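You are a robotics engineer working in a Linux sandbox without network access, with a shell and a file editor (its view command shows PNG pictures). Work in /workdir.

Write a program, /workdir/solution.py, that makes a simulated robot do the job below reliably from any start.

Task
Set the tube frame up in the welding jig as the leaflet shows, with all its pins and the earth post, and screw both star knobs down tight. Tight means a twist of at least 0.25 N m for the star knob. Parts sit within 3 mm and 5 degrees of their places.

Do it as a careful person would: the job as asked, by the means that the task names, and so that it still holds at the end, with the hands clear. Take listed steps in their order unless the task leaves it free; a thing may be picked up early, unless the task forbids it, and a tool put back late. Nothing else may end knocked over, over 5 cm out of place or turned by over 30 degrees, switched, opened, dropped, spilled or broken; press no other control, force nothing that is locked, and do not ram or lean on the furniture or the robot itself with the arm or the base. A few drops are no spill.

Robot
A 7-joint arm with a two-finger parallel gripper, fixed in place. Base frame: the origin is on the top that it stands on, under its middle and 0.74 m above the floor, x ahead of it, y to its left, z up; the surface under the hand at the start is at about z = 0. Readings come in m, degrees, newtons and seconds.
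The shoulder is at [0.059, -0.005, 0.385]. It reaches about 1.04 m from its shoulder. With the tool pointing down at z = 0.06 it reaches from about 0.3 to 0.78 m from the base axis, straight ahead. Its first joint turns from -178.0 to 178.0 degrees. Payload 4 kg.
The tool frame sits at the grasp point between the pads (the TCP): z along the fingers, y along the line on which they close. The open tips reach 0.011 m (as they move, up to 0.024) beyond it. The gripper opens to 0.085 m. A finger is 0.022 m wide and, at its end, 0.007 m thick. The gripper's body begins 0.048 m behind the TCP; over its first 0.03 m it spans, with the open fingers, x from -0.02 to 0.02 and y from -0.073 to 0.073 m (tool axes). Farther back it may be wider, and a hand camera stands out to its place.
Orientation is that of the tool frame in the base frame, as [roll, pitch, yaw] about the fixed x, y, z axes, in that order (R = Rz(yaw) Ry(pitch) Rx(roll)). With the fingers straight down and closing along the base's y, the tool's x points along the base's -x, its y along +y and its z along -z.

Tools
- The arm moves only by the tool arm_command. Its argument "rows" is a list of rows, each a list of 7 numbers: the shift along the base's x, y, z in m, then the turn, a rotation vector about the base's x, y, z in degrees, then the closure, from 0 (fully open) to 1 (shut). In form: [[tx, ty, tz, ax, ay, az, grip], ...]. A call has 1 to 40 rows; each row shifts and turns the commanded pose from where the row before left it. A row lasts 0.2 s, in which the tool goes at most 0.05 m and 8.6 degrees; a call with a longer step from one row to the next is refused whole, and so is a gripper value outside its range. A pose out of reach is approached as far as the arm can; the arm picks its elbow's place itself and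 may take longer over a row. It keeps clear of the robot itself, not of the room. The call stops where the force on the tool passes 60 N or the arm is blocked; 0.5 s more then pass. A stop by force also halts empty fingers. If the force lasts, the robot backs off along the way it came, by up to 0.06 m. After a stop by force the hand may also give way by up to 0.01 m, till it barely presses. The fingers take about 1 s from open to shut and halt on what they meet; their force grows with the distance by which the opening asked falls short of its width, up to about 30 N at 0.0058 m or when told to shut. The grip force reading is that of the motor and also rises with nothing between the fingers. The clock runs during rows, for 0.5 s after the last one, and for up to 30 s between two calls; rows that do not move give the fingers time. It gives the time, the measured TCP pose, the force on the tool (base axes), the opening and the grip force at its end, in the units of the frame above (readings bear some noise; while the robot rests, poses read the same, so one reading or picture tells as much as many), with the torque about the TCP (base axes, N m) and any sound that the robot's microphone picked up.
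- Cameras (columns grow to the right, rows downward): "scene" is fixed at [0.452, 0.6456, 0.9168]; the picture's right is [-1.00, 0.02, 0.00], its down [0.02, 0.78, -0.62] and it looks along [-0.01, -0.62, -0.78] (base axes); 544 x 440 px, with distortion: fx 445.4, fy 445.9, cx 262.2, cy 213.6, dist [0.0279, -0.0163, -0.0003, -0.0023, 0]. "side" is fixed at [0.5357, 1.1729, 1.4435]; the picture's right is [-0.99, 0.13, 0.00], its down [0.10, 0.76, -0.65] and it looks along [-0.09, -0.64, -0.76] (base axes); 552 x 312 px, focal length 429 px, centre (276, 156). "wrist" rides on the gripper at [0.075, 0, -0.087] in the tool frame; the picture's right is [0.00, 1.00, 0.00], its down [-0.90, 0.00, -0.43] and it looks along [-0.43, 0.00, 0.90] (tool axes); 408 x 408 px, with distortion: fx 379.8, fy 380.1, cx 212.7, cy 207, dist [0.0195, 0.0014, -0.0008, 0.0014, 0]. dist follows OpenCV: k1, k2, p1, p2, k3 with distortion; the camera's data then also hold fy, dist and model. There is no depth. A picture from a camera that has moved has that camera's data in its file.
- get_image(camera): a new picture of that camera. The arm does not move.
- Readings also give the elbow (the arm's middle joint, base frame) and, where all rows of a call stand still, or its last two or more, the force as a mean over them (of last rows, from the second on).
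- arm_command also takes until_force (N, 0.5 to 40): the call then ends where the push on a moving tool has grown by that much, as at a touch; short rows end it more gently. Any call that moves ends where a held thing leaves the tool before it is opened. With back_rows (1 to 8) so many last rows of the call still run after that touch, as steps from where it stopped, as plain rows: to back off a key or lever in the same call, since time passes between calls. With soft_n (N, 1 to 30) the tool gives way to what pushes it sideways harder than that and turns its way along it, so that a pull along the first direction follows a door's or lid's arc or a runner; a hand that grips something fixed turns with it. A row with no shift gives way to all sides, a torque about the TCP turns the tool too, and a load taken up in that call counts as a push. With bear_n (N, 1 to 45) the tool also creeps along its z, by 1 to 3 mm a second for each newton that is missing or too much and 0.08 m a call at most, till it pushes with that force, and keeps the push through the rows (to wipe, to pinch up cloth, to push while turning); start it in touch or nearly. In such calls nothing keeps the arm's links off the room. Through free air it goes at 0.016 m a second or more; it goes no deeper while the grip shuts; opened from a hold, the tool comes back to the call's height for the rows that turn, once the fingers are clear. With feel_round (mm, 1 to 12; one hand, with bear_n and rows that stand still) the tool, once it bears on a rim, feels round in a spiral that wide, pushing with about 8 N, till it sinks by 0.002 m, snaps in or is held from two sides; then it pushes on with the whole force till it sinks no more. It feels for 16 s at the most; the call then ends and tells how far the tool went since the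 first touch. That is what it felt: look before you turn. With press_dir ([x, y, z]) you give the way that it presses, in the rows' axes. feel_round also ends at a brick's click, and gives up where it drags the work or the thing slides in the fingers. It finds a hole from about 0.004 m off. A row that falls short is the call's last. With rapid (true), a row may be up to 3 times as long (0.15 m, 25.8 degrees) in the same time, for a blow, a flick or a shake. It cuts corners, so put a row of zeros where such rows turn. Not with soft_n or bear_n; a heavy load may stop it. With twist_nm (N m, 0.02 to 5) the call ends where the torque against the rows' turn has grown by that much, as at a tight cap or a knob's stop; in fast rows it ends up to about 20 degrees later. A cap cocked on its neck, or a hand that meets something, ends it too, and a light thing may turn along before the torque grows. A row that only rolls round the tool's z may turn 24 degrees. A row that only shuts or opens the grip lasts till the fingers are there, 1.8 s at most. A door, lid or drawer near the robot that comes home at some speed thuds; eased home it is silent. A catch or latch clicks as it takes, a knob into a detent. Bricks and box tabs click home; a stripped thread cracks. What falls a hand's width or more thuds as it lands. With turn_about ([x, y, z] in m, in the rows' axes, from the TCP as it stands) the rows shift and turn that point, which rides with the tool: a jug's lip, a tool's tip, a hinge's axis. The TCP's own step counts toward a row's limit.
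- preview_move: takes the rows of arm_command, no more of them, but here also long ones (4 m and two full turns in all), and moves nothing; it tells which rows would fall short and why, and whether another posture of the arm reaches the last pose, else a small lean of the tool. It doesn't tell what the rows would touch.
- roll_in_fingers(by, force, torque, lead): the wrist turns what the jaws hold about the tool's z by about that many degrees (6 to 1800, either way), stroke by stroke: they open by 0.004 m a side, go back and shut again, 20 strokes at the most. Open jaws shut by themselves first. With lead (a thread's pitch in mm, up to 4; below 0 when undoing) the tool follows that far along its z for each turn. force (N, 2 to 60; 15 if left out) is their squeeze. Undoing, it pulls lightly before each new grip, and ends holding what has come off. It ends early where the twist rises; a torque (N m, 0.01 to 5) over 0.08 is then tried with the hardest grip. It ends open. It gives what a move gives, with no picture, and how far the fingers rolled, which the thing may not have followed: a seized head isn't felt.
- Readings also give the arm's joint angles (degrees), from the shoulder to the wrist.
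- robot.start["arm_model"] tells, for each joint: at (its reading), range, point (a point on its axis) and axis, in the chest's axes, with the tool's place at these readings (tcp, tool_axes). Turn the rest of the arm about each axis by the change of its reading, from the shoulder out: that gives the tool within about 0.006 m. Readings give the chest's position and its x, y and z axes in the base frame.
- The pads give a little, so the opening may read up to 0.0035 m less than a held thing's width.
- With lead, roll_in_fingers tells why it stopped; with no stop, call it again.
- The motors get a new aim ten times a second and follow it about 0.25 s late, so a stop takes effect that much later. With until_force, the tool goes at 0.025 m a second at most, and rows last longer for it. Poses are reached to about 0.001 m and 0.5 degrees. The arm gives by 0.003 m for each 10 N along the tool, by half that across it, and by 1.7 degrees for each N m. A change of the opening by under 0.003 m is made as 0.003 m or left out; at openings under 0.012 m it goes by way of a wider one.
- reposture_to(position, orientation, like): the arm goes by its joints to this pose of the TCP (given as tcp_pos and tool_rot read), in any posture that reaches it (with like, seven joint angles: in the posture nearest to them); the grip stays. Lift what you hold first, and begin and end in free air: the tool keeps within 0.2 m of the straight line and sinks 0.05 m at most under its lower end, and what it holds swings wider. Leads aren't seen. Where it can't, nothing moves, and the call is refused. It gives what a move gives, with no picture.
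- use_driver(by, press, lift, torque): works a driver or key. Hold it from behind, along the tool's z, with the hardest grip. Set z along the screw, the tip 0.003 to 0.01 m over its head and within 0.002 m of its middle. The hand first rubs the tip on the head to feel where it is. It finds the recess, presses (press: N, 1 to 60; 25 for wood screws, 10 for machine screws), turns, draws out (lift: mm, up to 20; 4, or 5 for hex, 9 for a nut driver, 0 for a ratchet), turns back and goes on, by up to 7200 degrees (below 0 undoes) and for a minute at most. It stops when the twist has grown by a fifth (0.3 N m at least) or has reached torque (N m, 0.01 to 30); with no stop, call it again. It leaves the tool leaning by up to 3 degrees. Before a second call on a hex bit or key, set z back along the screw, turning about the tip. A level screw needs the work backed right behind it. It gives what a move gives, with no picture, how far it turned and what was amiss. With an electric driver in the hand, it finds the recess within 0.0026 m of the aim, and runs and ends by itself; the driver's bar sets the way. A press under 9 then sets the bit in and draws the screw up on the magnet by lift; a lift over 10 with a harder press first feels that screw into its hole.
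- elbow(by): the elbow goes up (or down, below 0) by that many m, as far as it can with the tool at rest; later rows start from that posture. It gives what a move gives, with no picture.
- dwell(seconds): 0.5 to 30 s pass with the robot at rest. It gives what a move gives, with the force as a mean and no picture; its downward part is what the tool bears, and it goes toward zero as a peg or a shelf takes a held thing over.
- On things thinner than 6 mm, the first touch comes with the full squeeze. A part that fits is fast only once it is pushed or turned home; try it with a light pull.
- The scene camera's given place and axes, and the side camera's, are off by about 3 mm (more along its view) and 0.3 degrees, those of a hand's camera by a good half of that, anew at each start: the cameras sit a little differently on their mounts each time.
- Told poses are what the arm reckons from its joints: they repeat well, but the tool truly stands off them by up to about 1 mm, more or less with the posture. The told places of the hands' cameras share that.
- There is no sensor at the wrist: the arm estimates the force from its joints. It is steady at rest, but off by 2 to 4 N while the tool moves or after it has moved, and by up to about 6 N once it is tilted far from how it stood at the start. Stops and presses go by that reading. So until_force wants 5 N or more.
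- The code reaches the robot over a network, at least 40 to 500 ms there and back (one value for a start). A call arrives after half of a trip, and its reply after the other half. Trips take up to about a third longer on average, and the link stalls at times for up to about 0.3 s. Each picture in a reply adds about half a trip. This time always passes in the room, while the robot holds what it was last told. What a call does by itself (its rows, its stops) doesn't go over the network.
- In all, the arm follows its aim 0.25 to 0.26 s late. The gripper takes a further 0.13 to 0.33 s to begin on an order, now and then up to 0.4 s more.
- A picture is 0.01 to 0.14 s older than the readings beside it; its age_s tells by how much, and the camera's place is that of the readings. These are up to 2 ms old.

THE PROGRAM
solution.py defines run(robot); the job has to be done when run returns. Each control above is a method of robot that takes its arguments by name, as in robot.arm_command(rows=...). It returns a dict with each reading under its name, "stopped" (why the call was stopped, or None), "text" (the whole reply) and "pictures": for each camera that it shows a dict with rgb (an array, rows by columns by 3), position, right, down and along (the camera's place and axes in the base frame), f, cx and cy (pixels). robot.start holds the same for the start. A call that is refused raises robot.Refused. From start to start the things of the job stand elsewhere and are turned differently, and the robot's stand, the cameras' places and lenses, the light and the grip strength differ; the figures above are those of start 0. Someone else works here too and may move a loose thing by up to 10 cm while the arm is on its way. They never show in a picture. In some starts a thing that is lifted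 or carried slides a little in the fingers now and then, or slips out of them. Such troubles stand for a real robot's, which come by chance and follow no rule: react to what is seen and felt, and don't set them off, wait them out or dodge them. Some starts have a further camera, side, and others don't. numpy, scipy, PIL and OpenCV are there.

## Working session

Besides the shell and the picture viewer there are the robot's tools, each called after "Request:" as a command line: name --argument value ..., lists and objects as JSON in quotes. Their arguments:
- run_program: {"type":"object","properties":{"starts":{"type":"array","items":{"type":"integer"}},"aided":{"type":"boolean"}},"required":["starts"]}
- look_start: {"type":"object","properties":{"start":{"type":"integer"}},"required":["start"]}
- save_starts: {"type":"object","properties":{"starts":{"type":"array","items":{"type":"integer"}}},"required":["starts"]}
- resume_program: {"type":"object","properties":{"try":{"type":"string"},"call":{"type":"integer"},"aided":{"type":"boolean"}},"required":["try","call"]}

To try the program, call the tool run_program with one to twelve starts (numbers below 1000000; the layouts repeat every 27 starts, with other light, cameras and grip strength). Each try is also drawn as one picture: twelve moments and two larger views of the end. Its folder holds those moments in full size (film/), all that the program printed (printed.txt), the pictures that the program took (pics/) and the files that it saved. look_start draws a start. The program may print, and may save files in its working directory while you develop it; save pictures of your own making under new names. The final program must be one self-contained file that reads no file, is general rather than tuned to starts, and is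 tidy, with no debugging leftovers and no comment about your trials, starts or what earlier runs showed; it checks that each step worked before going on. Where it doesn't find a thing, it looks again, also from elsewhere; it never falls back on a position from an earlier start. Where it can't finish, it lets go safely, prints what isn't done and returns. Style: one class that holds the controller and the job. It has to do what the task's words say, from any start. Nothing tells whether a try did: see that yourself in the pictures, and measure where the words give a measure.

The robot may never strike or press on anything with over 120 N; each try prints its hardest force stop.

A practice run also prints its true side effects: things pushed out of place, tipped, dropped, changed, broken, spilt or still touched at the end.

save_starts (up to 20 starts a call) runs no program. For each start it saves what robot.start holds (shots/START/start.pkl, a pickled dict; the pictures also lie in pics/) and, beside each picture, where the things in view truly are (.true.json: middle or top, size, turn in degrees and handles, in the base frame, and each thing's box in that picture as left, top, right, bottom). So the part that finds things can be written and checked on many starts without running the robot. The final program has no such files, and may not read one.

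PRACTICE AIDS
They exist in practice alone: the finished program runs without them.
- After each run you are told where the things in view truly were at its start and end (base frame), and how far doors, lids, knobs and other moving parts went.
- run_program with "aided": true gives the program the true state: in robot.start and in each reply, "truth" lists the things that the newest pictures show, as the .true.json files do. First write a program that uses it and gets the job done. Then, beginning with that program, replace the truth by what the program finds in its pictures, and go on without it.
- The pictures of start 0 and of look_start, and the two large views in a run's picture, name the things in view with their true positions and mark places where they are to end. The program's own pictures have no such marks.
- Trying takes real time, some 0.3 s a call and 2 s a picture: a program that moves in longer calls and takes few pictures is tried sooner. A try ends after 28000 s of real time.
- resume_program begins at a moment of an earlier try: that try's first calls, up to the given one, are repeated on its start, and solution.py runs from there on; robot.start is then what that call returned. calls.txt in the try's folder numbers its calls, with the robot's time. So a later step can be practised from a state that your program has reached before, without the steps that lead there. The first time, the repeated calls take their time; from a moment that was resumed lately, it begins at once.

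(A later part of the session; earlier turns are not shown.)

```bash
cd /workdir; cat > t65.py <<'E'
import glob,cv2,numpy as np
ims=[]
for s in range(216,228):
    f=sorted(glob.glob(f'runs/043_start{s}/pics/*wrist.png'))
    im=cv2.imread(f[-1]); cv2.putText(im,str(s),(5,25),0,0.9,(0,255,0),2); ims.append(im)
cv2.imwrite('v/a.png',np.vstack([np.hstack(ims[i:i+4]) for i in range(0,12,4)]))
E
python t65.py; ls runs/043_start220 runs/043_start220/pics runs/043_start220/film; cat runs/043_start220/printed.txt
```

```text
runs/043_start220:
calls.txt
film
film.png
pics
printed.txt
solution.py

runs/043_start220/film:
00_0s.png
01_30s.png
02_54s.png
03_111s.png
04_149s.png
05_189s.png
06_240s.png
07_303s.png
08_378s.png
09_471s.png
10_611s.png
11_733s.png

runs/043_start220/pics:
000_scene.json
000_scene.png
000_side.json
000_side.png
000_wrist.json
000_wrist.png
003_wrist.json
003_wrist.png
007_wrist.json
007_wrist.png
009_wrist.json
009_wrist.png
012_wrist.json
012_wrist.png
014_wrist.json
014_wrist.png
016_wrist.json
016_wrist.png
019_wrist.json
019_wrist.png
021_wrist.json
021_wrist.png
024_wrist.json
024_wrist.png
028_wrist.json
028_wrist.png
032_wrist.json
032_wrist.png
035_wrist.json
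035_wrist.png
038_wrist.json
038_wrist.png
041_wrist.json
041_wrist.png
044_wrist.json
044_wrist.png
048_wrist.json
048_wrist.png
058_wrist.json
058_wrist.png
066_wrist.json
066_wrist.png
069_wrist.json
069_wrist.png
072_wrist.json
072_wrist.png
082_wrist.json
082_wrist.png
090_wrist.json
090_wrist.png
093_wrist.json
093_wrist.png
096_wrist.json
096_wrist.png
106_wrist.json
106_wrist.png
110_wrist.json
110_wrist.png
115_wrist.json
115_wrist.png
118_wrist.json
118_wrist.png
123_wrist.json
123_wrist.png
132_wrist.json
132_wrist.png
140_wrist.json
140_wrist.png
143_wrist.json
143_wrist.png
146_wrist.json
146_wrist.png
154_wrist.json
154_wrist.png
162_wrist.json
162_wrist.png
164_wrist.json
164_wrist.png
167_wrist.json
167_wrist.png
176_wrist.json
176_wrist.png
184_wrist.json
184_wrist.png
186_wrist.json
186_wrist.png
190_wrist.json
190_wrist.png
198_wrist.json
198_wrist.png
206_wrist.json
206_wrist.png
208_wrist.json
208_wrist.png
212_wrist.json
212_wrist.png
220_wrist.json
220_wrist.png
228_wrist.json
228_wrist.png
230_wrist.json
230_wrist.png
235_wrist.json
235_wrist.png
241_wrist.json
241_wrist.png
243_wrist.json
243_wrist.png
248_wrist.json
248_wrist.png
250_wrist.json
250_wrist.png
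254_wrist.json
254_wrist.png
256_wrist.json
256_wrist.png
259_wrist.json
259_wrist.png
262_wrist.json
262_wrist.png
264_wrist.json
264_wrist.png
266_wrist.json
266_wrist.png
268_wrist.json
268_wrist.png
270_wrist.json
270_wrist.png
272_wrist.json
272_wrist.png
274_wrist.json
274_wrist.png
277_wrist.json
277_wrist.png
280_wrist.json
280_wrist.png
283_wrist.json
283_wrist.png
285_wrist.json
285_wrist.png
287_wrist.json
287_wrist.png
291_wrist.json
291_wrist.png
293_wrist.json
293_wrist.png
297_wrist.json
297_wrist.png
299_wrist.json
299_wrist.png
303_wrist.json
303_wrist.png
305_wrist.json
305_wrist.png
309_wrist.json
309_wrist.png
311_wrist.json
311_wrist.png
315_wrist.json
315_wrist.png
317_wrist.json
317_wrist.png
321_wrist.json
321_wrist.png
323_wrist.json
323_wrist.png
326_wrist.json
326_wrist.png
329_wrist.json
329_wrist.png
stop pin: the fingers did not get hold of it
stop pin: found no way to grip it
stop pin: found no way to grip it
stop pin: found no way to grip it
stop pin: found no way to grip it
stop pin: found no way to grip it
stop pin: found no way to grip it
Giving up: the stop pin did not get to its place.
Not done: stop pin at [-150.    0.] mm not set; long mitred tube at [ 0. 75.] mm not set; long mitred tube at [  0. -75.] mm not set; short mitred tube at [125.   0.] mm not set; short mitred tube at [-125.    0.] mm not set; cross tube at [75.  0.] mm not set; cross tube at [-75.   0.] mm not set; clamp bar at [50.  0.] mm not set; clamp bar at [-50.   0.] mm not set; star knob at [50.  0.] mm not set; star knob at [-50.   0.] mm not set; earth post at [150. 100.] mm not set
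```

View /workdir/v/a.png

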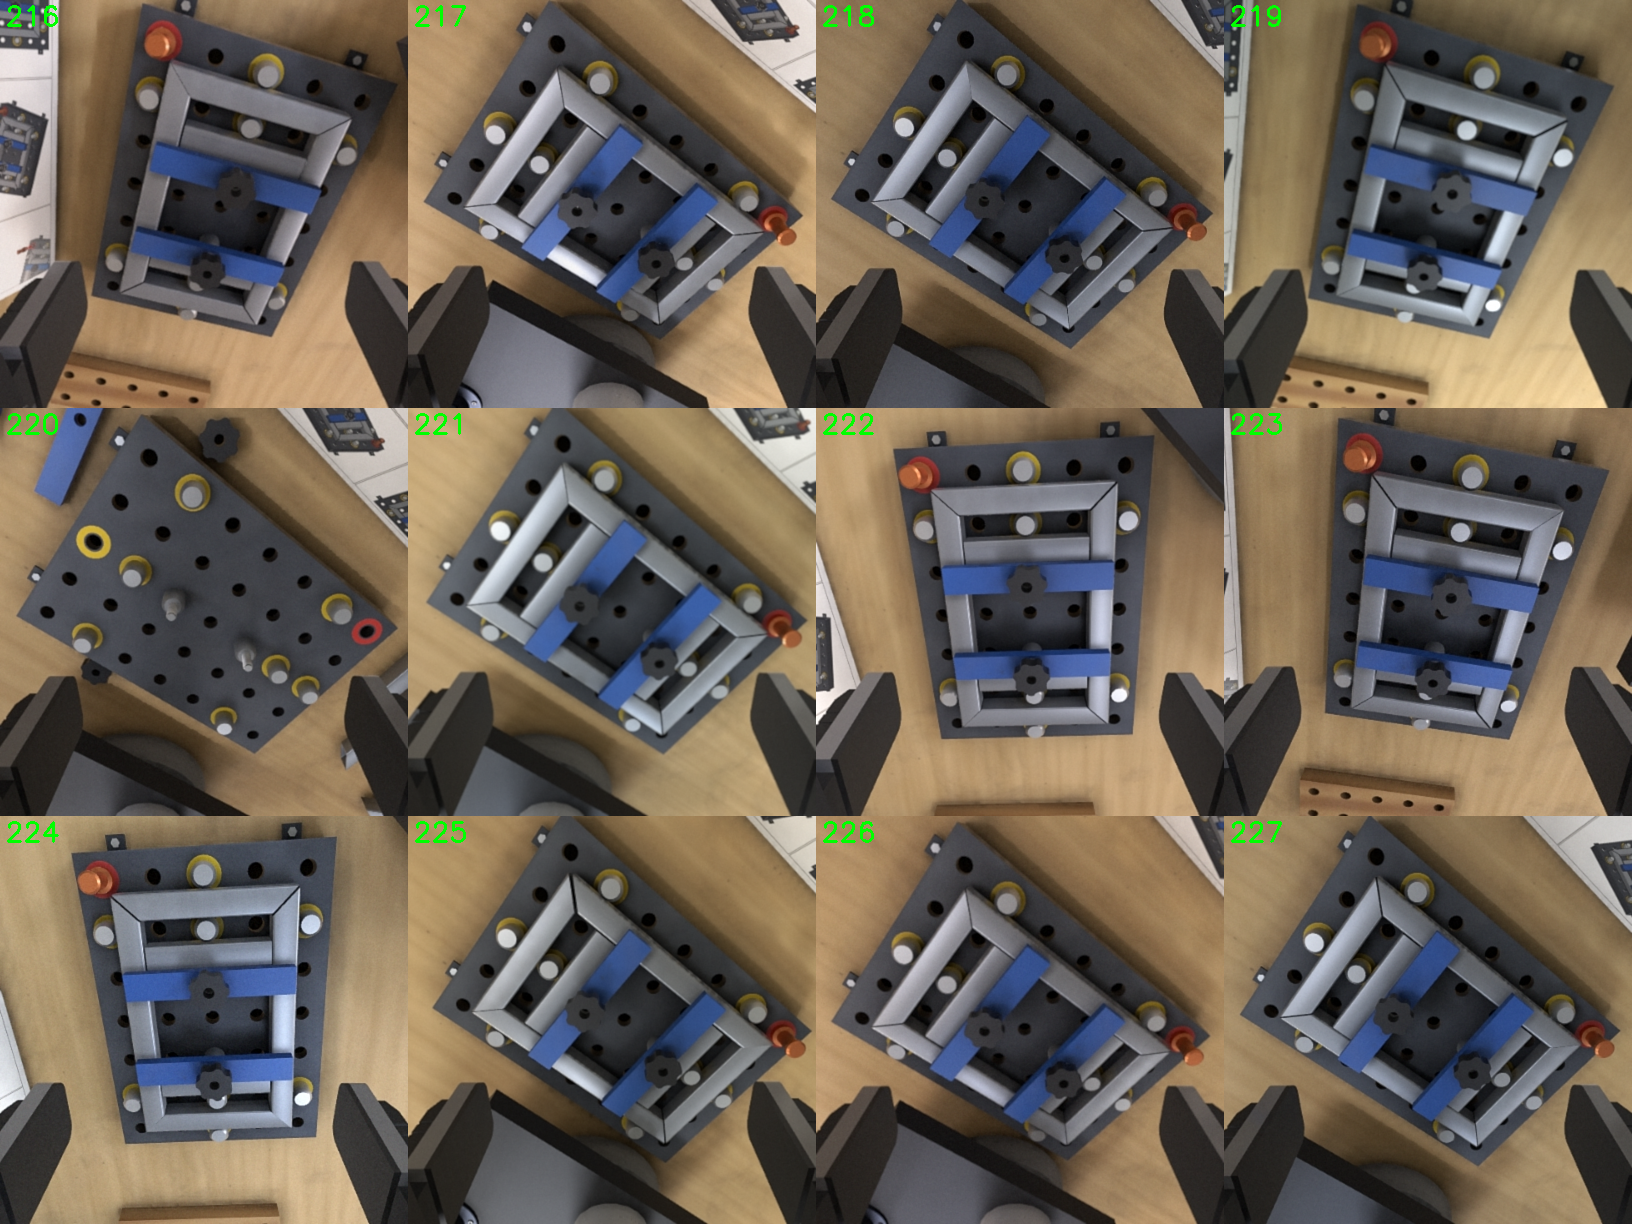

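```bash
cd /workdir; sed -n 225,335p runs/043_start220/calls.txt | cut -c1-150; cat > t65.py <<'E'
import glob,cv2,numpy as np
ims=[]
for n in [235,241,243,248,250,254,256,259,262,264,266,268]:
    im=cv2.imread(f'runs/043_start220/pics/{n}_wrist.png'); cv2.putText(im,str(n),(5,25),0,0.9,(0,255,0),2); ims.append(im)
cv2.imwrite('v/a.png',np.vstack([np.hstack(ims[i:i+4]) for i in range(0,12,4)]))
E
python t65.py
```

```text
225 540.4 s reposture_to
226 540.5 s get_image
227 544.0 s reposture_to
228 544.2 s get_image
229 545.9 s reposture_to
230 546.0 s get_image
231 548.2 s reposture_to
232 548.3 s get_image
233 551.3 s reposture_to
234 551.4 s get_image
235 555.6 s reposture_to
236 555.7 s get_image
237 558.1 s reposture_to
238 558.2 s get_image
239 561.3 s reposture_to
240 564.1 s reposture_to
241 564.2 s get_image
242 567.2 s reposture_to
243 568.7 s reposture_to
244 568.8 s get_image
245 574.6 s reposture_to
246 574.7 s get_image
247 579.9 s reposture_to
248 580.1 s get_image
249 610.9 s arm_command
250 613.4 s reposture_to
251 613.6 s get_image
252 619.3 s reposture_to
253 619.4 s get_image
254 626.9 s arm_command
255 627.7 s arm_command
256 630.2 s reposture_to
257 630.4 s get_image
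258 632.9 s reposture_to
259 633.1 s get_image
260 641.5 s arm_command
261 648.0 s reposture_to
262 648.2 s get_image
263 653.9 s reposture_to
264 654.0 s get_image
265 661.8 s arm_command
266 662.6 s arm_command
267 665.3 s reposture_to
268 665.5 s get_image
269 667.9 s reposture_to
270 668.0 s get_image
271 676.3 s arm_command
272 682.9 s reposture_to
273 683.0 s get_image
274 688.7 s reposture_to
275 688.8 s get_image
276 696.7 s arm_command
277 697.6 s arm_command
278 700.2 s reposture_to
279 700.3 s get_image
280 702.8 s reposture_to
281 702.9 s get_image
282 711.3 s arm_command
283 717.8 s reposture_to
284 718.0 s get_image
285 723.7 s reposture_to
286 723.8 s get_image
287 732.2 s arm_command
288 733.0 s arm_command
```

View /workdir/v/a.png

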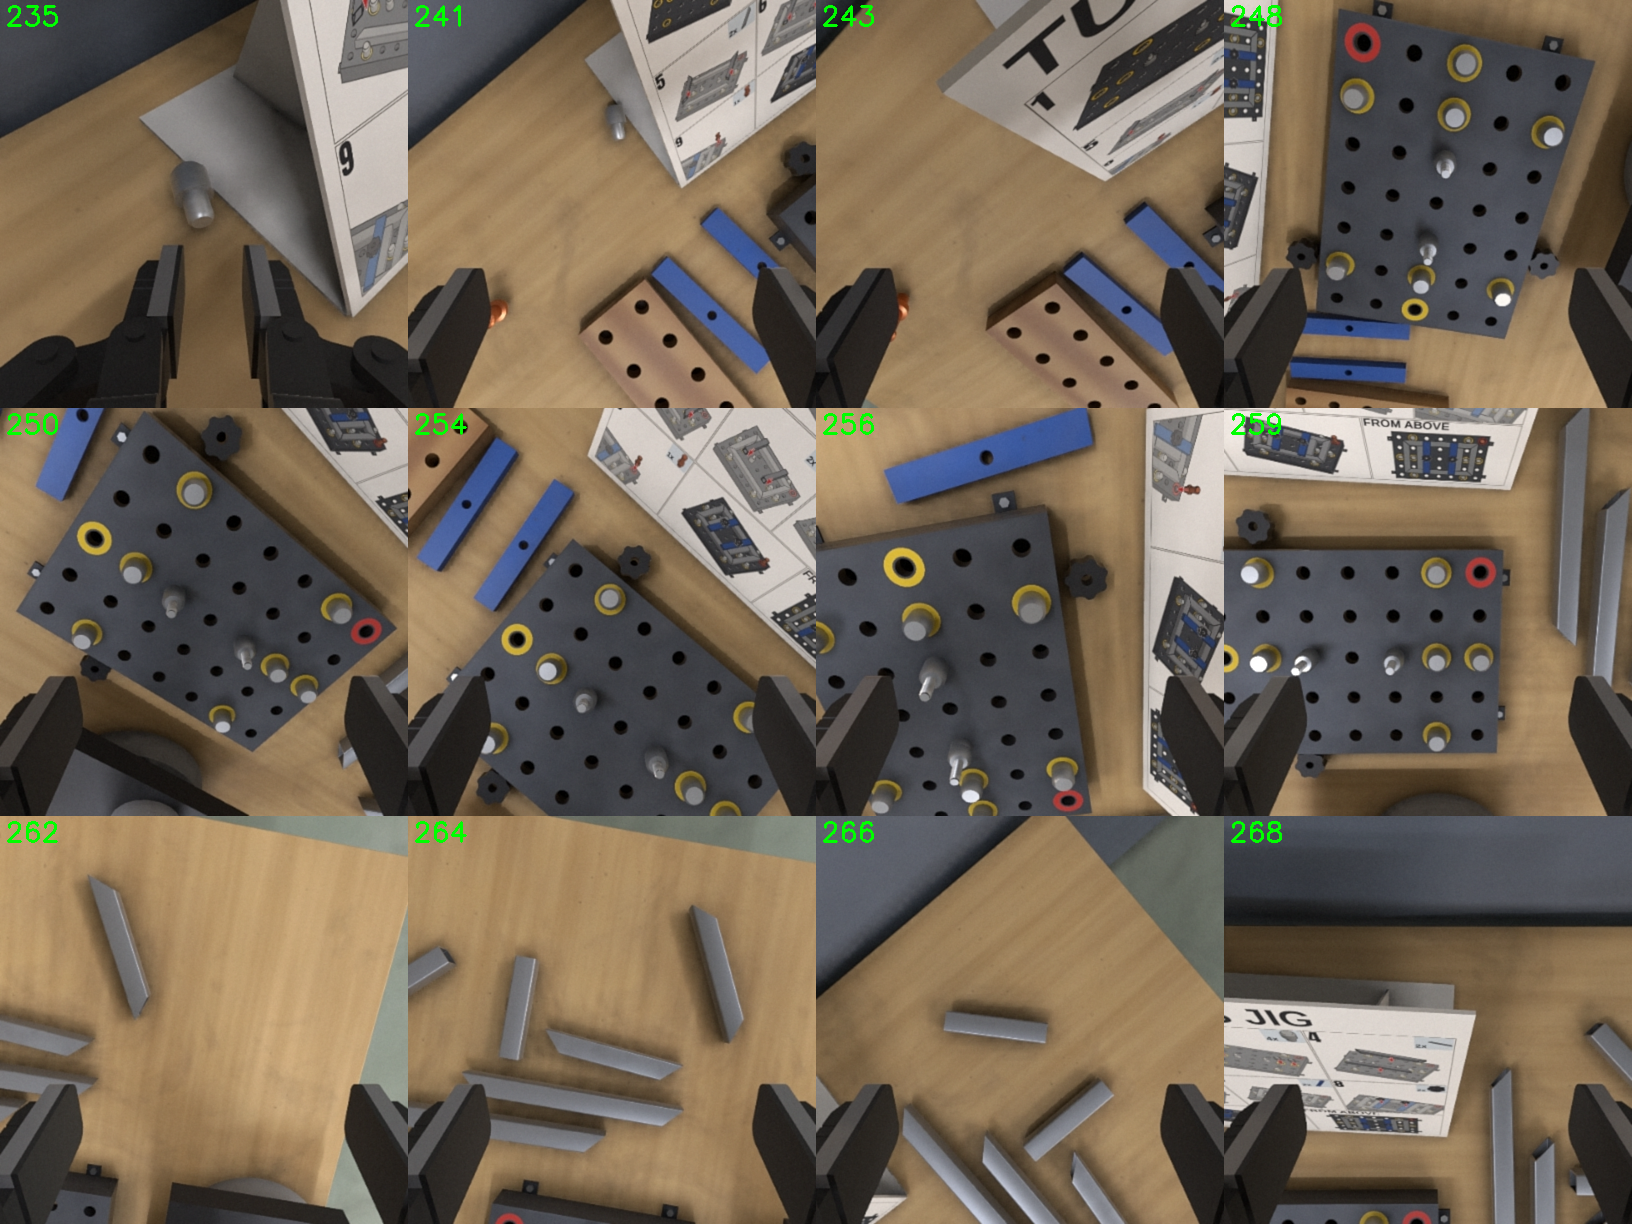

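```bash
cd /workdir; cat src/g_plan.py
```

```text
    # ------------------------------------------------------------------ planning

    def base_of(self, thing):
        """The level frame under the middle of a resting thing."""
        return thing.pose @ invert(self.resting(thing.kind, thing.attitude))

    @staticmethod
    def likewise(kind, attitude):
        """The turns about the vertical after which a resting part is the same to the fingers."""
        if kind in MITRED or attitude in TOPPLED:
            return [0]
        if kind == "knob":
            return np.arange(LOBES) * 360 / LOBES
        return range(0, 360, 15 if kind in PROFILES else 180)

    @staticmethod
    def spins(kind, attitude):
        """The turns about its own axis with which a part may be set down."""
        return range(0, 360, 15) if kind in PROFILES and attitude not in TOPPLED else [0]

    def grip_pose(self, width, low, yaw, tilt):
        """The tool's pose over a part's base; a tilt above 0 raises the camera's side."""
        corner = -np.clip(tilt / 5, -9, 9) * MM
        rise = (0.011 - abs(corner)) * math.sin(math.radians(abs(tilt)))
        return pose((0, 0, low + rise), yaw, -tilt, 180) @ pose((-corner, 0, -self.tip_reach(width)))

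    def grips(self, kind, attitude):
        """Ways to grip a resting part, the liked ones first. A lying one may be taken by its ends."""
        if (kind, attitude) in self.known:
            return self.known[kind, attitude]
        width, places, lows = GRIPS[kind, attitude]
        holds = [(0.25 * ((rank + 1) // 2) + 0.8 * depth, width * MM, place, 0, low, yaw)
                 for rank, place in enumerate(places) for depth, low in enumerate(lows) for yaw in (0, 180)]
        if attitude == "lying" and kind in PROFILES:
            holds += [(1.5 + abs(aside) / 10, PROFILES[kind][-1, 1], 0, aside, 7, yaw)
                      for aside in (0, 5, -5) for yaw in (90, 270)]
        own, found = self.solids(kind, self.resting(kind, attitude)), []
        for (cost, width, place, aside, low, yaw), tilt in itertools.product(holds, TILTS):
            tool = pose((place * MM, aside * MM)) @ self.grip_pose(width, low * MM, yaw, tilt)
            body = self.hand_balls(width + 0.008)
            end_unseen = kind in ("short", "cross") and place * tool[0, 0] <= 0
            cost += (tilt / 22) ** 2 + 0.3 * (tilt != 0) + 0.01 * max(-tilt, 0) + end_unseen
            if abs(tilt) < 20 or self.clearance(tool, body[body[:, 3] > 0], own, False)[0] > 0:
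                found.append(Record(cost=cost, width=width, tool=tool, place=place, yaw=yaw, tilt=tilt))
        self.known[kind, attitude] = sorted(found, key=lambda grip: grip.cost)
        return self.known[kind, attitude]

    def strain(self, *tools):
        """How awkward the arm is at the worst of some tool poses."""
        worst = 0
        for tool in tools:
            key = tool.round(3).tobytes()
            if key not in self.known and worst < np.inf:
                self.known[key] = min(self.easiest(tool)[1], default=np.inf)
            worst = max(worst, self.known.get(key, np.inf))
        return worst

    def way_in(self, tools, costs, width, margins, solids, bound=np.inf, plumb=True):
        """The cheapest of some tool poses that the hand can come to, straight down or along its fingers.

        Returns its cost, its index and the opening that there is room for, or None.
        """
        tools, costs = np.array(tools), np.array(costs, float)
        paths = np.repeat(tools[:, None], 7, 1)
        backs = np.tile(UP, (len(tools), 1)) if plumb else -tools[:, :3, 2]
        paths[..., :3, 3] += backs[:, None] * HOVER * np.array([0, 0.08, 0.18, 0.3, 0.47, 0.7, 1])[:, None]
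        options = np.nonzero(self.in_reach(paths).all(1) & (costs < bound))[0]
        if len(options):
            options = options[self.clearance(tools[options], self.hand_balls(width), []) > 0.001]
        hands, best = [self.hand_balls(width + 2 * margin * MM) for margin in margins], None
        if len(options):
            options = options[self.clearance(tools[options], hands[-1], solids, False) > -0.003]
        for index in options:
            if costs[index] >= bound:
                continue
            cost = costs[index] + self.strain(*paths[index, ::6]) / 2
            for rank, margin in enumerate(margins):
                if cost + 0.3 * rank ** 1.5 < bound:
                    room = self.clearance(paths[index], hands[rank], solids, False).min()
                    total = cost + 0.3 * rank ** 1.5 + 300 * max(0, 0.006 - room)
                    if room > 0.0005 and total < bound:
                        best, bound = Record(cost=total, index=index, opening=width + 2 * margin * MM), total
        return best

    def way_out(self, thing, tool, width):
        """Tool poses that take a gripped part up from where it rests, round any overhang, or None."""
        rack = [other for other in self.things if thing.racked and other.kind == "rack"]
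        solids = self.obstacles([thing] + rack, False)
        balls = np.vstack([self.hand_balls(width), self.load_balls(thing.kind, invert(tool) @ thing.pose)])
        first, back = UP * (SHANK + 0.003 if thing.racked else 0.003), -0.06 * tool[:3, 2]
        outward = bearing(thing.pose[:3, 3] - self.shoulder)
        ways = [[], [first, first + back]]
        ways += [[first + UP * rise, first + UP * rise + heading(outward + side) * length]
                 for length in (0.03, 0.06, 0.09, 0.12) for rise in (0.029, 0.001)
                 for side in (0, 30, -30, 60, -60, 90, -90)]
        for way in ways:
            corners = [UP * 0.003, *way, (way or [UP])[-1] * (1, 1, 0) + UP * HOVER]
            path = [shifted(tool, shift) for a, b in itertools.pairwise(corners)
                    for shift in np.linspace(a, b, 14 // len(corners) + 4)]
            if self.in_reach(path).all():
                room = self.clearance(path, balls, solids, False)
                if room.min() >= min(room[0] - 0.0005, 0.005) and self.strain(path[-1]) < np.inf:
                    return [shifted(tool, shift) for shift in corners[1:]]
        return None

    def plan_pick(self, thing, grip):
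        """The best way to come to a grip on a part and to lift it, or None."""
        key = thing.pose.tobytes(), grip.tool.tobytes()
        if key not in self.picks:
            base, solids = self.base_of(thing), self.obstacles([thing])
            tools = [base @ pose(yaw=turn) @ grip.tool for turn in self.likewise(thing.kind, thing.attitude)]
            pick = self.way_in(tools, [grip.cost] * len(tools), grip.width, (9, 6, 4, 2.5), solids, plumb=False)
            if pick is not None:
                pick.tool = tools[pick.index]
                pick.lift = self.way_out(thing, pick.tool, grip.width)
            self.picks[key] = pick if pick and pick.lift else None
        return self.picks[key]

    def plan_move(self, thing, goals, bound=np.inf, fits=lambda grip: True):
        """The cheapest way to bring a part to one of some goals, given as cost and pose, or None."""
        solids, rest, best = self.obstacles([thing]), self.resting(thing.kind, thing.attitude), None
        extras, frames = [np.array(column) for column in zip(*goals)]
        for grip in filter(fits, self.grips(thing.kind, thing.attitude)):
            if grip.cost >= bound:
                break
            in_hand = invert(grip.tool) @ rest
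            tools = frames @ invert(in_hand)
            if self.clearance(tools, self.hand_balls(grip.width), []).max() <= 0.001:
                continue
            pick = self.plan_pick(thing, grip)
            place = pick and self.way_in(tools, pick.cost + extras, grip.width, (4, 2.5), solids, bound)
            if place:
                bound = place.cost
                best = Record(cost=bound, thing=thing, tool=pick.tool, width=grip.width, opening=pick.opening,
                              lift=pick.lift, in_hand=in_hand, goal=frames[place.index], release=place.opening,
                              seat=None, slide=None)
        return best

    def knob_grip(self, tilt):
        width, _, (low,) = GRIPS["knob", "upright"]
        return self.grip_pose(width * MM, low * MM, 0, tilt)

    def plan_stroke(self, seated):
        """The longest stroke that the arm can turn a seated knob by: first pose, angle, hand's tilt."""
        balls, solids = self.hand_balls(KNOB_GAP + 0.002), self.obstacles()
        outward = bearing(seated[:3, 3] - self.shoulder)
        for (lobes, tilt), middle in itertools.product(((5, 0), (3, 0), (2, -10), (2, -17), (1, -17)), (0, 40, -40)):
            sweep, grip = lobes * 360 / LOBES, self.knob_grip(tilt)
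            knobs = [pose(seated[:3, 3], outward + middle + turn)
                     for turn in np.linspace(sweep / 2, -sweep / 2, 3 * lobes + 1)]
            tools = [knob @ grip for knob in knobs]
            reached = self.strain(*tools, shifted(tools[0], UP * HOVER)) < np.inf
            if reached and self.clearance(tools, balls, solids).min() > 0.003:
                return knobs[0], sweep, tilt
        raise Setback("there is no room to turn it")

    def plan_seating(self, thing, seat, bound=np.inf):
        """A way to bring a part straight to its seat. A pin may be let go a little above it."""
        if thing.attitude != "upright":
            return None
        seated, sweep = self.jig.pose @ seat.pose, None
        if thing.kind == "knob":
            first, sweep, tilt = self.plan_stroke(seated)
            plan = self.plan_move(thing, [(0, first)], bound, lambda grip: (grip.yaw, grip.tilt) == (0, tilt))
        elif thing.kind in PROFILES:
            plan = self.plan_move(thing, [(0.4 * drop, shifted(seated @ pose(yaw=turn), UP * drop * MM))
                                          for drop in (0, 3, 6, 9) for turn in range(0, 360, 15)], bound)
        else:
            goals = [(0, seated @ pose(yaw=turn)) for turn in self.likewise(thing.kind, "upright")]
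            plan = self.plan_move(thing, goals, bound, lambda grip: thing.kind != "bar" or grip.place == 0)
        if plan is not None:
            plan.seat, plan.attitude, plan.sweep = seat, "upright", sweep
        return plan

    def free_spots(self, thing, attitude):
        """The part as it might rest at clear, handy spots of the table, the best first."""
        cells = self.grid(self.jig.pose, (-0.9, -0.7), (0.9, 0.7), 0.03, self.level).reshape(-1, 3)
        reach = norm((cells - self.shoulder)[:, :2])
        cells = cells[self.on_table(cells, 0.07) & (reach > 0.3) & (reach < 0.66)]
        solids, skin = self.obstacles([thing]), self.skin(thing.kind)
        rest = self.resting(thing.kind, attitude)
        found = []
        for turn in (0, 45, -45, 90, -90, 180) if attitude in TOPPLED or thing.kind in BLOCKS else (0,):
            frames = np.array([pose(cell, bearing(cell - self.shoulder) + 180 + turn) @ rest for cell in cells])
            balls = np.vstack([np.c_[skin[::3], np.zeros(len(skin[::3]))], (*skin.mean(0), 0.05)])
            room = np.min([self.clearance(frames + pose(UP * rise) - np.eye(4), balls, solids, False)
                           for rise in (0, 0.06)], 0)
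            costs = 40 * (0.05 - room) + 3 * norm(cells - thing.pose[:3, 3]) + abs(turn) / 200
            found += [(cost, frame) for cost, frame in zip(costs[room > 0], frames[room > 0])]
        spots = []
        for _, frame in sorted(found, key=lambda entry: entry[0]):
            if sum(norm(frame[:3, 3] - spot.pose[:3, 3]) < 0.09 for spot in spots) < 2 and len(spots) < 14:
                spots.append(new_thing(thing.kind, frame, attitude, thing.doubt))
        return spots

    def plan_shift(self, thing, attitude, seat=None, depth=3):
        """A way to set a part down on the table; with a seat, so that it can be taken on from there."""
        if not any(self.plan_pick(thing, grip) for grip in self.grips(thing.kind, thing.attitude)):
            return None
        for spot in self.free_spots(thing, attitude):
            plan = self.plan_move(thing, [(0, spot.pose @ pose(yaw=turn)) for turn in self.spins(thing.kind, attitude)])
            if plan is None:
                continue
            plan.attitude = attitude
            if seat is None:
                return plan
            known = self.things
            self.things = [spot if other is thing else other for other in known]
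            onward = self.plan_seating(spot, seat) or self.plan_turning(spot, seat, depth - 1)
            self.things = known
            if onward is not None:
                plan.cost += onward.cost + 2
                return plan
        return None

    def plan_turning(self, thing, seat=None, depth=2):
        """A way to bring a part up to a quarter turn nearer to upright."""
        if thing.attitude == "upright" or depth < 1:
            return None
        if thing.kind in BLOCKS:
            return self.plan_tipping(thing)
        return self.plan_shift(thing, "upright" if thing.attitude in TOPPLED else "lying", seat, depth)

    def plan_tipping(self, thing):
        """A way to set a long part on one of its edges, leaning so far that it tips over when let go."""
        half, rest = ATTITUDES[thing.kind][thing.attitude][3] * MM, self.resting(thing.kind, thing.attitude)
        leans = [pose((0, side * half), roll=-side * TIPPING) @ pose((0, -side * half)) @ rest for side in (1, -1)]
        plan = self.plan_move(thing, [(rank / 4, self.base_of(spot) @ pose(yaw=turn) @ lean)
                                      for rank, spot in enumerate(self.free_spots(thing, thing.attitude))
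                                      for lean in leans for turn in (0, 180)] or [(np.inf, thing.pose)])
        if plan is not None:
            plan.attitude = None
        return plan

    def plan_clearing(self, thing):
        """A way to move the nearest loose part that crowds a part."""
        points = carry(thing.pose, self.skin(thing.kind))
        others = [other for other in self.things if other.kind in PARTS and other.seat is None and other is not thing]
        gaps = [self.gaps_to(other, points).min() for other in others]
        plans = (self.plan_shift(others[index], others[index].attitude)
                 for index in np.argsort(gaps) if gaps[index] < 0.045)
        return next(filter(None, plans), None)

    def plan_drag(self, thing):
        """A way to draw a part out of a tight, low or far place, under the shut finger tips."""
        load, skin = self.load_balls(thing.kind, np.eye(4)), carry(thing.pose, self.skin(thing.kind))
        top = pose(skin[skin[:, 2] > skin[:, 2].max() - 0.003].mean(0))
        solids, slides = self.obstacles([thing], False), []
        beside = [solid for solid in solids if solid[0, 2] < 0.99 or -solid[0, 3] > skin[:, 2].min() + 0.004]
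        for length, side in itertools.product((0.01, 0.02, 0.03, 0.05, 0.08, 0.12), range(0, 360, 15)):
            path = np.array([shifted(thing.pose, shift) for shift in np.linspace(0, heading(side) * length, 6)])
            room = self.clearance(path, load, beside, False)
            headroom = self.clearance([shifted(frame, UP * 0.07) for frame in path], load, beside, False)
            far = (norm((path[:, :3, 3] - self.shoulder)[:, :2]) - 0.7).clip(0, None)
            ease = np.minimum(room, 0.035) + np.minimum(headroom, 0.035) - far / 2
            if room.min() > min(room[0] - 0.0005, 0.015) and ease[-1] > ease[0] + 0.005:
                slides.append((ease[-1] - length / 20, heading(side) * length))
        for _, slide in sorted(slides, key=lambda entry: -entry[0])[:12]:
            for tilt, yaw in itertools.product(TILTS, range(0, 360, 30)):
                tool = top @ self.grip_pose(0, 0, yaw + bearing(thing.pose[:, 0]), tilt)
                path = [tool @ pose((0, 0, -back)) for back in (HOVER, 0.05, 0.025)]
                path += [shifted(tool, slide * share) for share in (0, 0.25, 0.5, 1)]
                path += [shifted(tool, slide + UP * rise) for rise in (0.03, HOVER)]
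                if self.clearance(path, self.hand_balls(0), solids).min() > 0.002 and self.strain(*path[::2]) < 6:
                    return Record(cost=0, thing=thing, tool=tool, opening=0.02, lift=[], seat=None, slide=slide)
        return None

    def plan_onward(self, parts, seat):
        """The best move that brings one of some parts to a seat, or to a better start for that; or None."""
        best = None
        for part in sorted(parts, key=lambda part: norm(part.pose[:3, 3] - self.jig.pose[:3, 3])):
            if best is None or best.cost > 1.5:
                best = self.plan_seating(part, seat, best.cost - 0.2 if best else 12) or best
        for part in parts:
            if best is None or best.cost > 4 and best.seat:
                other = self.plan_turning(part, seat) or self.plan_shift(part, part.attitude, seat)
                if other is not None and (best is None or other.cost < best.cost):
                    best = other
        return best

    def plan(self, seat):
        """The next move: stray parts go back to the table first, the latest of them in the leaflet ahead.

        A long tube has room to go in only while the other tubes are out.
        """
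        self.picks, best = {}, None
        for thing in self.things:
            if seat.kind == "long" and thing.kind in ("short", "cross") and thing.seat:
                thing.seat, thing.astray = None, True
        kinds = [other.kind for other in self.seats]
        parts = sorted((thing for thing in self.things if thing.astray), key=lambda thing: -kinds.index(thing.kind))
        for part in parts:
            best = best or self.plan_turning(part) or self.plan_shift(part, part.attitude)
        if not parts:
            parts = [thing for thing in self.things if thing.kind == seat.kind and thing.seat is None]
            best = self.plan_onward(parts, seat)
        for part in parts:
            best = best or self.plan_clearing(part) or self.plan_drag(part)
        if best is None:
            for part in [part for part in parts if part.astray]:
                self.let_down(part)
            raise Setback("found no way to grip it" if parts else "it was not found")
        return best
```

```bash
cd /workdir; cat src/h_handle.py
```

```text
    # ------------------------------------------------------------------ handling parts

    def approach(self, plan):
        """Goes to just over a part and fits the plan to a last look. Tells whether the plan holds."""
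        before = plan.thing.pose
        self.set_gap(plan.opening)
        self.travel(plan.tool @ pose((0, 0, -HOVER)))
        as_known = self.relocate(plan.thing, self.snap())
        change = plan.thing.pose @ invert(before)
        plan.tool, plan.lift = change @ plan.tool, [change @ tool for tool in plan.lift]
        return as_known

    def drag(self, plan):
        """Draws a part along the table under the shut finger tips, then looks where it has got to."""
        self.set_gap(0)
        self.line(plan.tool @ pose((0, 0, -0.03)))
        self.feel_to(shifted(plan.tool, UP * 0.004), shifted(plan.tool, -UP * 0.004))
        self.line(self.aim, shifted(self.aim, plan.slide), step=0.002, bear_n=12, press_dir=(-UP).tolist())
        self.rise()
        self.set_gap(FULL_GAP)
        self.forget(plan.thing)
        self.look_again(plan.tool[:3, 3])

    def pick(self, plan):
        """Comes down on a part, grips it and lifts it."""
        self.line(plan.tool @ pose((0, 0, -0.06)))
        if not self.feel_to(plan.tool):
            raise Setback("the fingers met something on the way down")
        in_hand = self.centred(invert(self.tool) @ plan.tool @ plan.in_hand, plan.in_hand)
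        self.set_gap(0)
        askew = 0.002 <= self.gap - plan.width < 0.012
        if not (askew or self.spans(plan.width)):
            raise Setback("the fingers did not get hold of it")
        self.forget(plan.thing)
        self.held = Record(kind=plan.thing.kind, in_hand=in_hand, width=self.gap if askew else plan.width)
        for tool in plan.lift:
            self.line(tool, step=0.015)
        if askew:
            self.held.in_hand = pose(roll=15) @ in_hand
            raise Setback("it sits askew between the fingers")

    @staticmethod
    def centred(in_hand, planned):
        """A part's pose in the hand once the pads have squared and centred it."""
        off = twist_of(in_hand @ invert(planned))
        return twisted(off * (1, 0, 1, 0, 1, 0)) @ planned

    def check_hold(self, view):
        """Measures how the held part sits between the fingers, where it may have slid down or swung."""
        held, down = self.held, -view.tool[2, :3]
        pads = view.tool @ pose((0, 0, self.tip_reach(self.gap) - 0.007), pitch=bearing(down[[2, 0]]))
        slips = np.array(list(itertools.product(range(-6, 7), range(-2, 13), range(-24, 25, 2))))
        on_pads = invert(pads) @ view.tool @ held.in_hand
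        swung = {turn: pads @ pose(pitch=turn) @ on_pads for turn in set(slips[:, 2])}
        frames = [shifted(swung[turn], pads[:3, :3] @ (x, 0, z) * MM) for x, z, turn in slips]
        odds = np.abs(slips) @ (0.012, 0.003, 0.004)
        best = np.argmax(self.likeness(held.kind, frames, [view], held=True, like=swung[0]) - odds)
        across = pads[:3, 0] * slips[best, 0] * MM
        expected = shifted(frames[best], -across * (norm(across) < 0.0025))
        loose = leeway(0.7, 0.3, 1, 0.1, 1, 0.1, invert(expected) @ pads)
        frame = self.fit(held.kind, frames[best], [view], loose, held=True, reaches=(2, 1.5, 1, 1), expected=expected)
        held.in_hand = invert(view.tool) @ frame

    def jig_in(self, view):
        """The jig's pose as one close view shows it, which takes out the arm's own errors there."""
        before = [thing for thing in self.things if thing.seat is not None]
        solids = [solid - (0, 0, 0, 0.002) for thing in before for solid in self.solids(thing.kind, thing.pose)]
        if self.held:
            solids += [solid - (0, 0, 0, 0.002) for solid in self.solids(self.held.kind, view.tool @ self.held.in_hand)]
        arm = leeway(0.7, 0.7, 0.7, 0.05, 0.05, 0.15, invert(self.jig.pose) @ view.tool)
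        return self.fit("jig", self.jig.pose, [view], arm, solids)

    def put(self, plan):
        """Carries the held part to its goal and lets go of it there."""
        for _ in range(2):
            self.travel(shifted(plan.goal @ invert(self.held.in_hand), UP * HOVER))
            self.line(shifted(plan.goal @ invert(self.held.in_hand), UP * PEEK))
            view = self.snap()
            self.check_hold(view)
            if plan.seat is None:
                self.feel_to(shifted(plan.goal @ invert(self.held.in_hand), -UP * 0.002))
                break
            goal = self.jig_in(view) @ invert(self.jig.pose) @ plan.goal
            if self.enter(plan, goal):
                break
            self.rise()
        else:
            raise Setback("it does not go into its place")
        kind, self.held = self.held.kind, None
        if plan.seat is not None and kind == "knob":
            self.fill(plan.seat)
            self.screw(plan.seat, goal @ invert(plan.in_hand), goal[:3, 3], plan.sweep)
        self.set_gap(plan.release)
        if plan.attitude is None:
            self.line(self.aim @ pose((0, 0, -0.04)), step=0.004)
        self.rise()
        if plan.attitude is None:
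            self.set_gap(FULL_GAP)
            self.look_again(plan.goal[:3, 3])
        elif plan.seat is None:
            self.things.append(new_thing(kind, plan.goal, plan.attitude, 0.0015))

    def fill(self, seat):
        self.things.append(new_thing(seat.kind, self.jig.pose @ seat.pose))
        self.things[-1].seat = seat
        seat.loose, seat.turned = seat.kind == "knob", 0

    def filled(self, seat):
        """The part in a seat, or None."""
        return next((thing for thing in self.things if thing.seat is seat), None)

    def rise(self):
        self.line(shifted(self.aim, UP * HOVER))

    def enter(self, plan, goal):
        """Feels the held part into its seat. Tells whether it went in."""
        held, seated = self.held, self.jig.pose @ plan.seat.pose

        def height():
            skin = self.skin(held.kind)
            return carry(self.tool @ held.in_hand, skin[skin[:, 2] == 0])[:, 2].max() - seated[2, 3]

        tools = [goal @ pose(np.multiply(offset, MM), pitch=pitch) @ invert(held.in_hand)
                 for *offset, pitch in ENTRIES[held.kind]]
        self.line(tools[0])
        lag = (self.aim[:3, :3] - self.tool[:3, :3]) @ held.in_hand[:3, 3]
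        self.feel_to(*[shifted(tool, lag) for tool in tools], force=20)
        if held.kind == "knob":
            return self.catch_thread(goal[:3, 3], plan.sweep)
        if held.kind not in TUBES and height() > goal[2, 3] - seated[2, 3] + 0.006:
            self.command([self.aim] * 2, bear_n=15, feel_round=4, press_dir=(-UP).tolist())
        return height() < (0.005 if held.kind in TUBES else 0.012)

    def swing(self, axis, angle, step=8.0, lead=0.0, **options):
        """Turns the tool clockwise about the vertical through a point, going down by a lead each turn."""
        count = math.ceil(abs(angle) / step)
        return self.command([pose(axis - UP * lead * turn / 360, -turn) @ pose(-axis) @ self.aim
                             for turn in np.arange(1, count + 1) * angle / count], **options)

    def catch_thread(self, axis, sweep):
        """Turns a knob on its stud's end under a light push, then pulls to feel whether it holds."""
        self.swing(axis, sweep, lead=PITCH, twist_nm=0.6)
        rest = shifted(self.aim, UP * (self.tool[2, 3] - self.aim[2, 3]))
        self.line(shifted(rest, UP * 0.003))
        caught = self.tool[2, 3] < rest[2, 3] + 0.0015
        self.line(rest)
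        return caught

    def screw(self, seat, start, axis, sweep):
        """Screws a knob down in strokes from a tool pose, till it is down on its bar and tight.

        The twist is read from how far the wrist lags behind its aim. It counts once a stroke has ended
        at its twist limit, or two strokes running have met resistance.
        """
        def twist():
            self.swing(axis, 5, step=1)
            return turn_between(self.aim, self.tool)[2] / WRIST_GIVE

        needed, resisted = 360 * THREAD / PITCH, False
        for _ in range(math.ceil(1.5 * needed / sweep)):
            stroke = (bearing(start[:, 0]) - bearing(self.aim[:, 0]) + 30) % 360 - 30
            seat.turned += max(stroke, 20)
            self.set_gap(KNOB_GAP)
            self.swing(axis, -stroke)
            self.line(shifted(start, UP * max(0, THREAD - PITCH * seat.turned / 360)))
            self.set_gap(0)
            at_stop = not self.swing(axis, sweep - 5, lead=PITCH, twist_nm=0.5) or resisted
            resisted = twist() > TIGHTENING
            if at_stop and resisted and (withstood := twist()) > TIGHTENING:
                seat.loose = seat.turned + sweep < 0.8 * needed
                print(f"star knob: stops after {seat.turned / 360:.1f} turns and withstands {withstood:.2f} N m "
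                      f"by the wrist's give, {self.reading['ft_torque'][2]:.2f} N m by the torque reading")
                break
        if seat.loose:
            raise Setback("it does not screw down")

    def tighten(self, seat):
        """Comes down on a knob that already sits on its stud and screws it down."""
        first, sweep, tilt = self.plan_stroke(self.jig.pose @ seat.pose)
        start = first @ self.knob_grip(tilt)
        self.set_gap(KNOB_GAP)
        self.travel(shifted(start, UP * HOVER))
        change = self.jig_in(self.snap()) @ invert(self.jig.pose)
        self.screw(seat, change @ start, carry(change, first[:3, 3]), sweep)
        self.set_gap(KNOB_GAP)
        self.rise()

    def cocked(self, kind, seated, views):
        """The score of the best fit of a long part that is held up over its seat, at one end or at both."""
        half = BLOCKS[kind][0] / 2
        bases = [seated @ pose((0, 0, (left + right) / 2), pitch=math.degrees((left - right) / 2 / half))
                 for left, right in itertools.product((0, 0.016, 0.024), repeat=2) if left or right]
        return max(self.settle(kind, "upright", base, views).score for base in bases)

    def check_seat(self, seat, views, felt):
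        """Notes the part that some views show in a seat or beside it. One that was felt home needs less proof.

        A shut mitre hardly shows, but it keeps its two tubes from lying far off lengthwise.
        """
        seated, block = self.jig_in(views[0]) @ seat.pose, seat.kind in BLOCKS
        jointed = seat.kind == "short" or seat.kind == "long" and any(
            other.kind == "short" and self.filled(other) for other in self.seats)
        seen = self.settle(seat.kind, "upright", seated, views, 0.024 if block and not jointed else 0.006)
        rival = None if felt else self.rival(seen, views)
        needed = max(0.33 if felt else 0.52 if block else 0.45, rival.score - 0.03 if rival else 0,
                     self.cocked(seat.kind, seated, views) - 0.04 if block else 0)
        news = [self.novelty(view, COLOURS.get(seat.kind, NEUTRAL)) for view in views]
        top = self.top_view(seat.kind, "upright")[0]
        absent = self.agreement(seen.pose[None], top, views, news)[0] < -0.5 * len(views)
        if absent or seen.score < needed:
            return
        along, across, *_, turn = np.abs(twist_of(invert(seated) @ seen.pose))
        slack = 0.0026 if block else 0.0015
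        if along < (0.0045 if jointed else slack) and across < slack and (turn < math.radians(3) or not block):
            self.fill(seat)
        elif block and seen.score > 0.5:
            seen.astray = True
            self.things.append(seen)

    def recheck(self, seat, views):
        """Checks the tubes, or the unclamped bars, that a mishap may have knocked and that look different now."""
        clamped = [other.pose[0, 3] for other in self.seats if other.kind == "knob" and self.filled(other)]
        for other in self.seats:
            free_bar = other.kind == "bar" and other.pose[0, 3] not in clamped
            exposed = other.kind in TUBES if seat.kind in TUBES else free_bar
            if exposed and other is not seat and (thing := self.filled(other)):
                self.forget(thing)
                then = self.settle(thing.kind, "upright", thing.pose, self.references)
                if self.likeness(thing.kind, then.pose, views, self.furniture())[0] > then.score - 0.06:
                    self.things.append(thing)
                else:
                    self.check_seat(other, views, False)

    def all_in_order(self):
        return not self.missing(PARTS) and not any(thing.astray for thing in self.things)

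    def inspect(self, seat, felt):
        """Looks whether a seat is filled and, after a setback there, whether the parts round it still lie right."""
        self.set_gap(FULL_GAP)
        views = self.revisit(self.references)
        if not views:
            raise Setback("found no place to look from")
        vacant = [other for other in self.seats if not self.filled(other)]
        for other in vacant:
            likely = other.moves > 0 or other.kind == seat.kind in MITRED
            if likely and other.kind in self.missing(PARTS) and other.kind != "knob":
                self.check_seat(other, views, felt and other is seat)
        if any(other.setbacks for other in [seat, *vacant]) and self.all_in_order():
            self.recheck(seat, views)
        if self.all_in_order() and len(views) == len(self.references):
            self.references = views
            for view in views:
                view.before, view.things = None, list(self.things)
        return views

    def set_down(self):
        """Lowers the held part where it is till it touches, and lets go of it."""
        self.feel_to(shifted(self.aim, UP * (self.level - self.aim[2, 3])))
        self.held = None
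        self.set_gap(self.gap + 0.008)
        self.rise()

    def park(self):
        """Sets the held part down on a clear spot of the table."""
        held = self.held
        thing = new_thing(held.kind, self.tool @ held.in_hand)
        for drop, attitude in itertools.product((0, 0.006, 0.02), ATTITUDES[held.kind]):
            spots = self.free_spots(thing, attitude)
            goals = [(rank / 4, shifted(spot.pose, UP * drop) @ pose(yaw=turn)) for rank, spot in enumerate(spots)
                     for turn in self.spins(held.kind, attitude)]
            tools, costs = [goal @ invert(held.in_hand) for _, goal in goals], [cost for cost, _ in goals]
            place = goals and self.way_in(tools, costs, held.width, (4, 2.5), self.obstacles())
            if place:
                return self.put(Record(goal=goals[place.index][1], release=place.opening, seat=None, attitude=attitude))
        return self.set_down()

    def free_hand(self):
        """Sets down what the hand holds, and takes the hand up and away from what it may touch."""
        if not self.held:
            self.set_gap(max(self.gap + 0.006 * (self.closure == 1), 0.03))
        if self.tool[2, 3] < self.level + 0.125:
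            self.line(self.aim @ pose((0, 0, -0.04)) if not self.held else self.aim)
            self.line(shifted(self.aim, UP * max(0, self.level + 0.14 - self.aim[2, 3])))
        if self.held:
            self.park()
        self.set_gap(FULL_GAP)

    def recover(self, seat):
        """Frees the hand after a setback and looks what has become of the things, ever more widely."""
        place = self.tool[:3, 3]
        self.free_hand()
        self.look_again(place)
        if self.repeats(seat) == 2:
            self.review(self.revisit(self.stations))
        views = self.inspect(seat, False)
        if self.missing(PARTS):
            self.search(place, views)
        for thing, stud in itertools.product(self.things, self.seats):
            off = carry(invert(self.jig.pose @ stud.pose), self.middle(thing) - UP * 0.02)
            on_stud = thing.kind == stud.kind == "knob" and norm(off * (3, 3, 1)) < 0.012
            if on_stud and thing.astray and thing.attitude == "upright":
                self.forget(thing)
                self.fill(stud)
```

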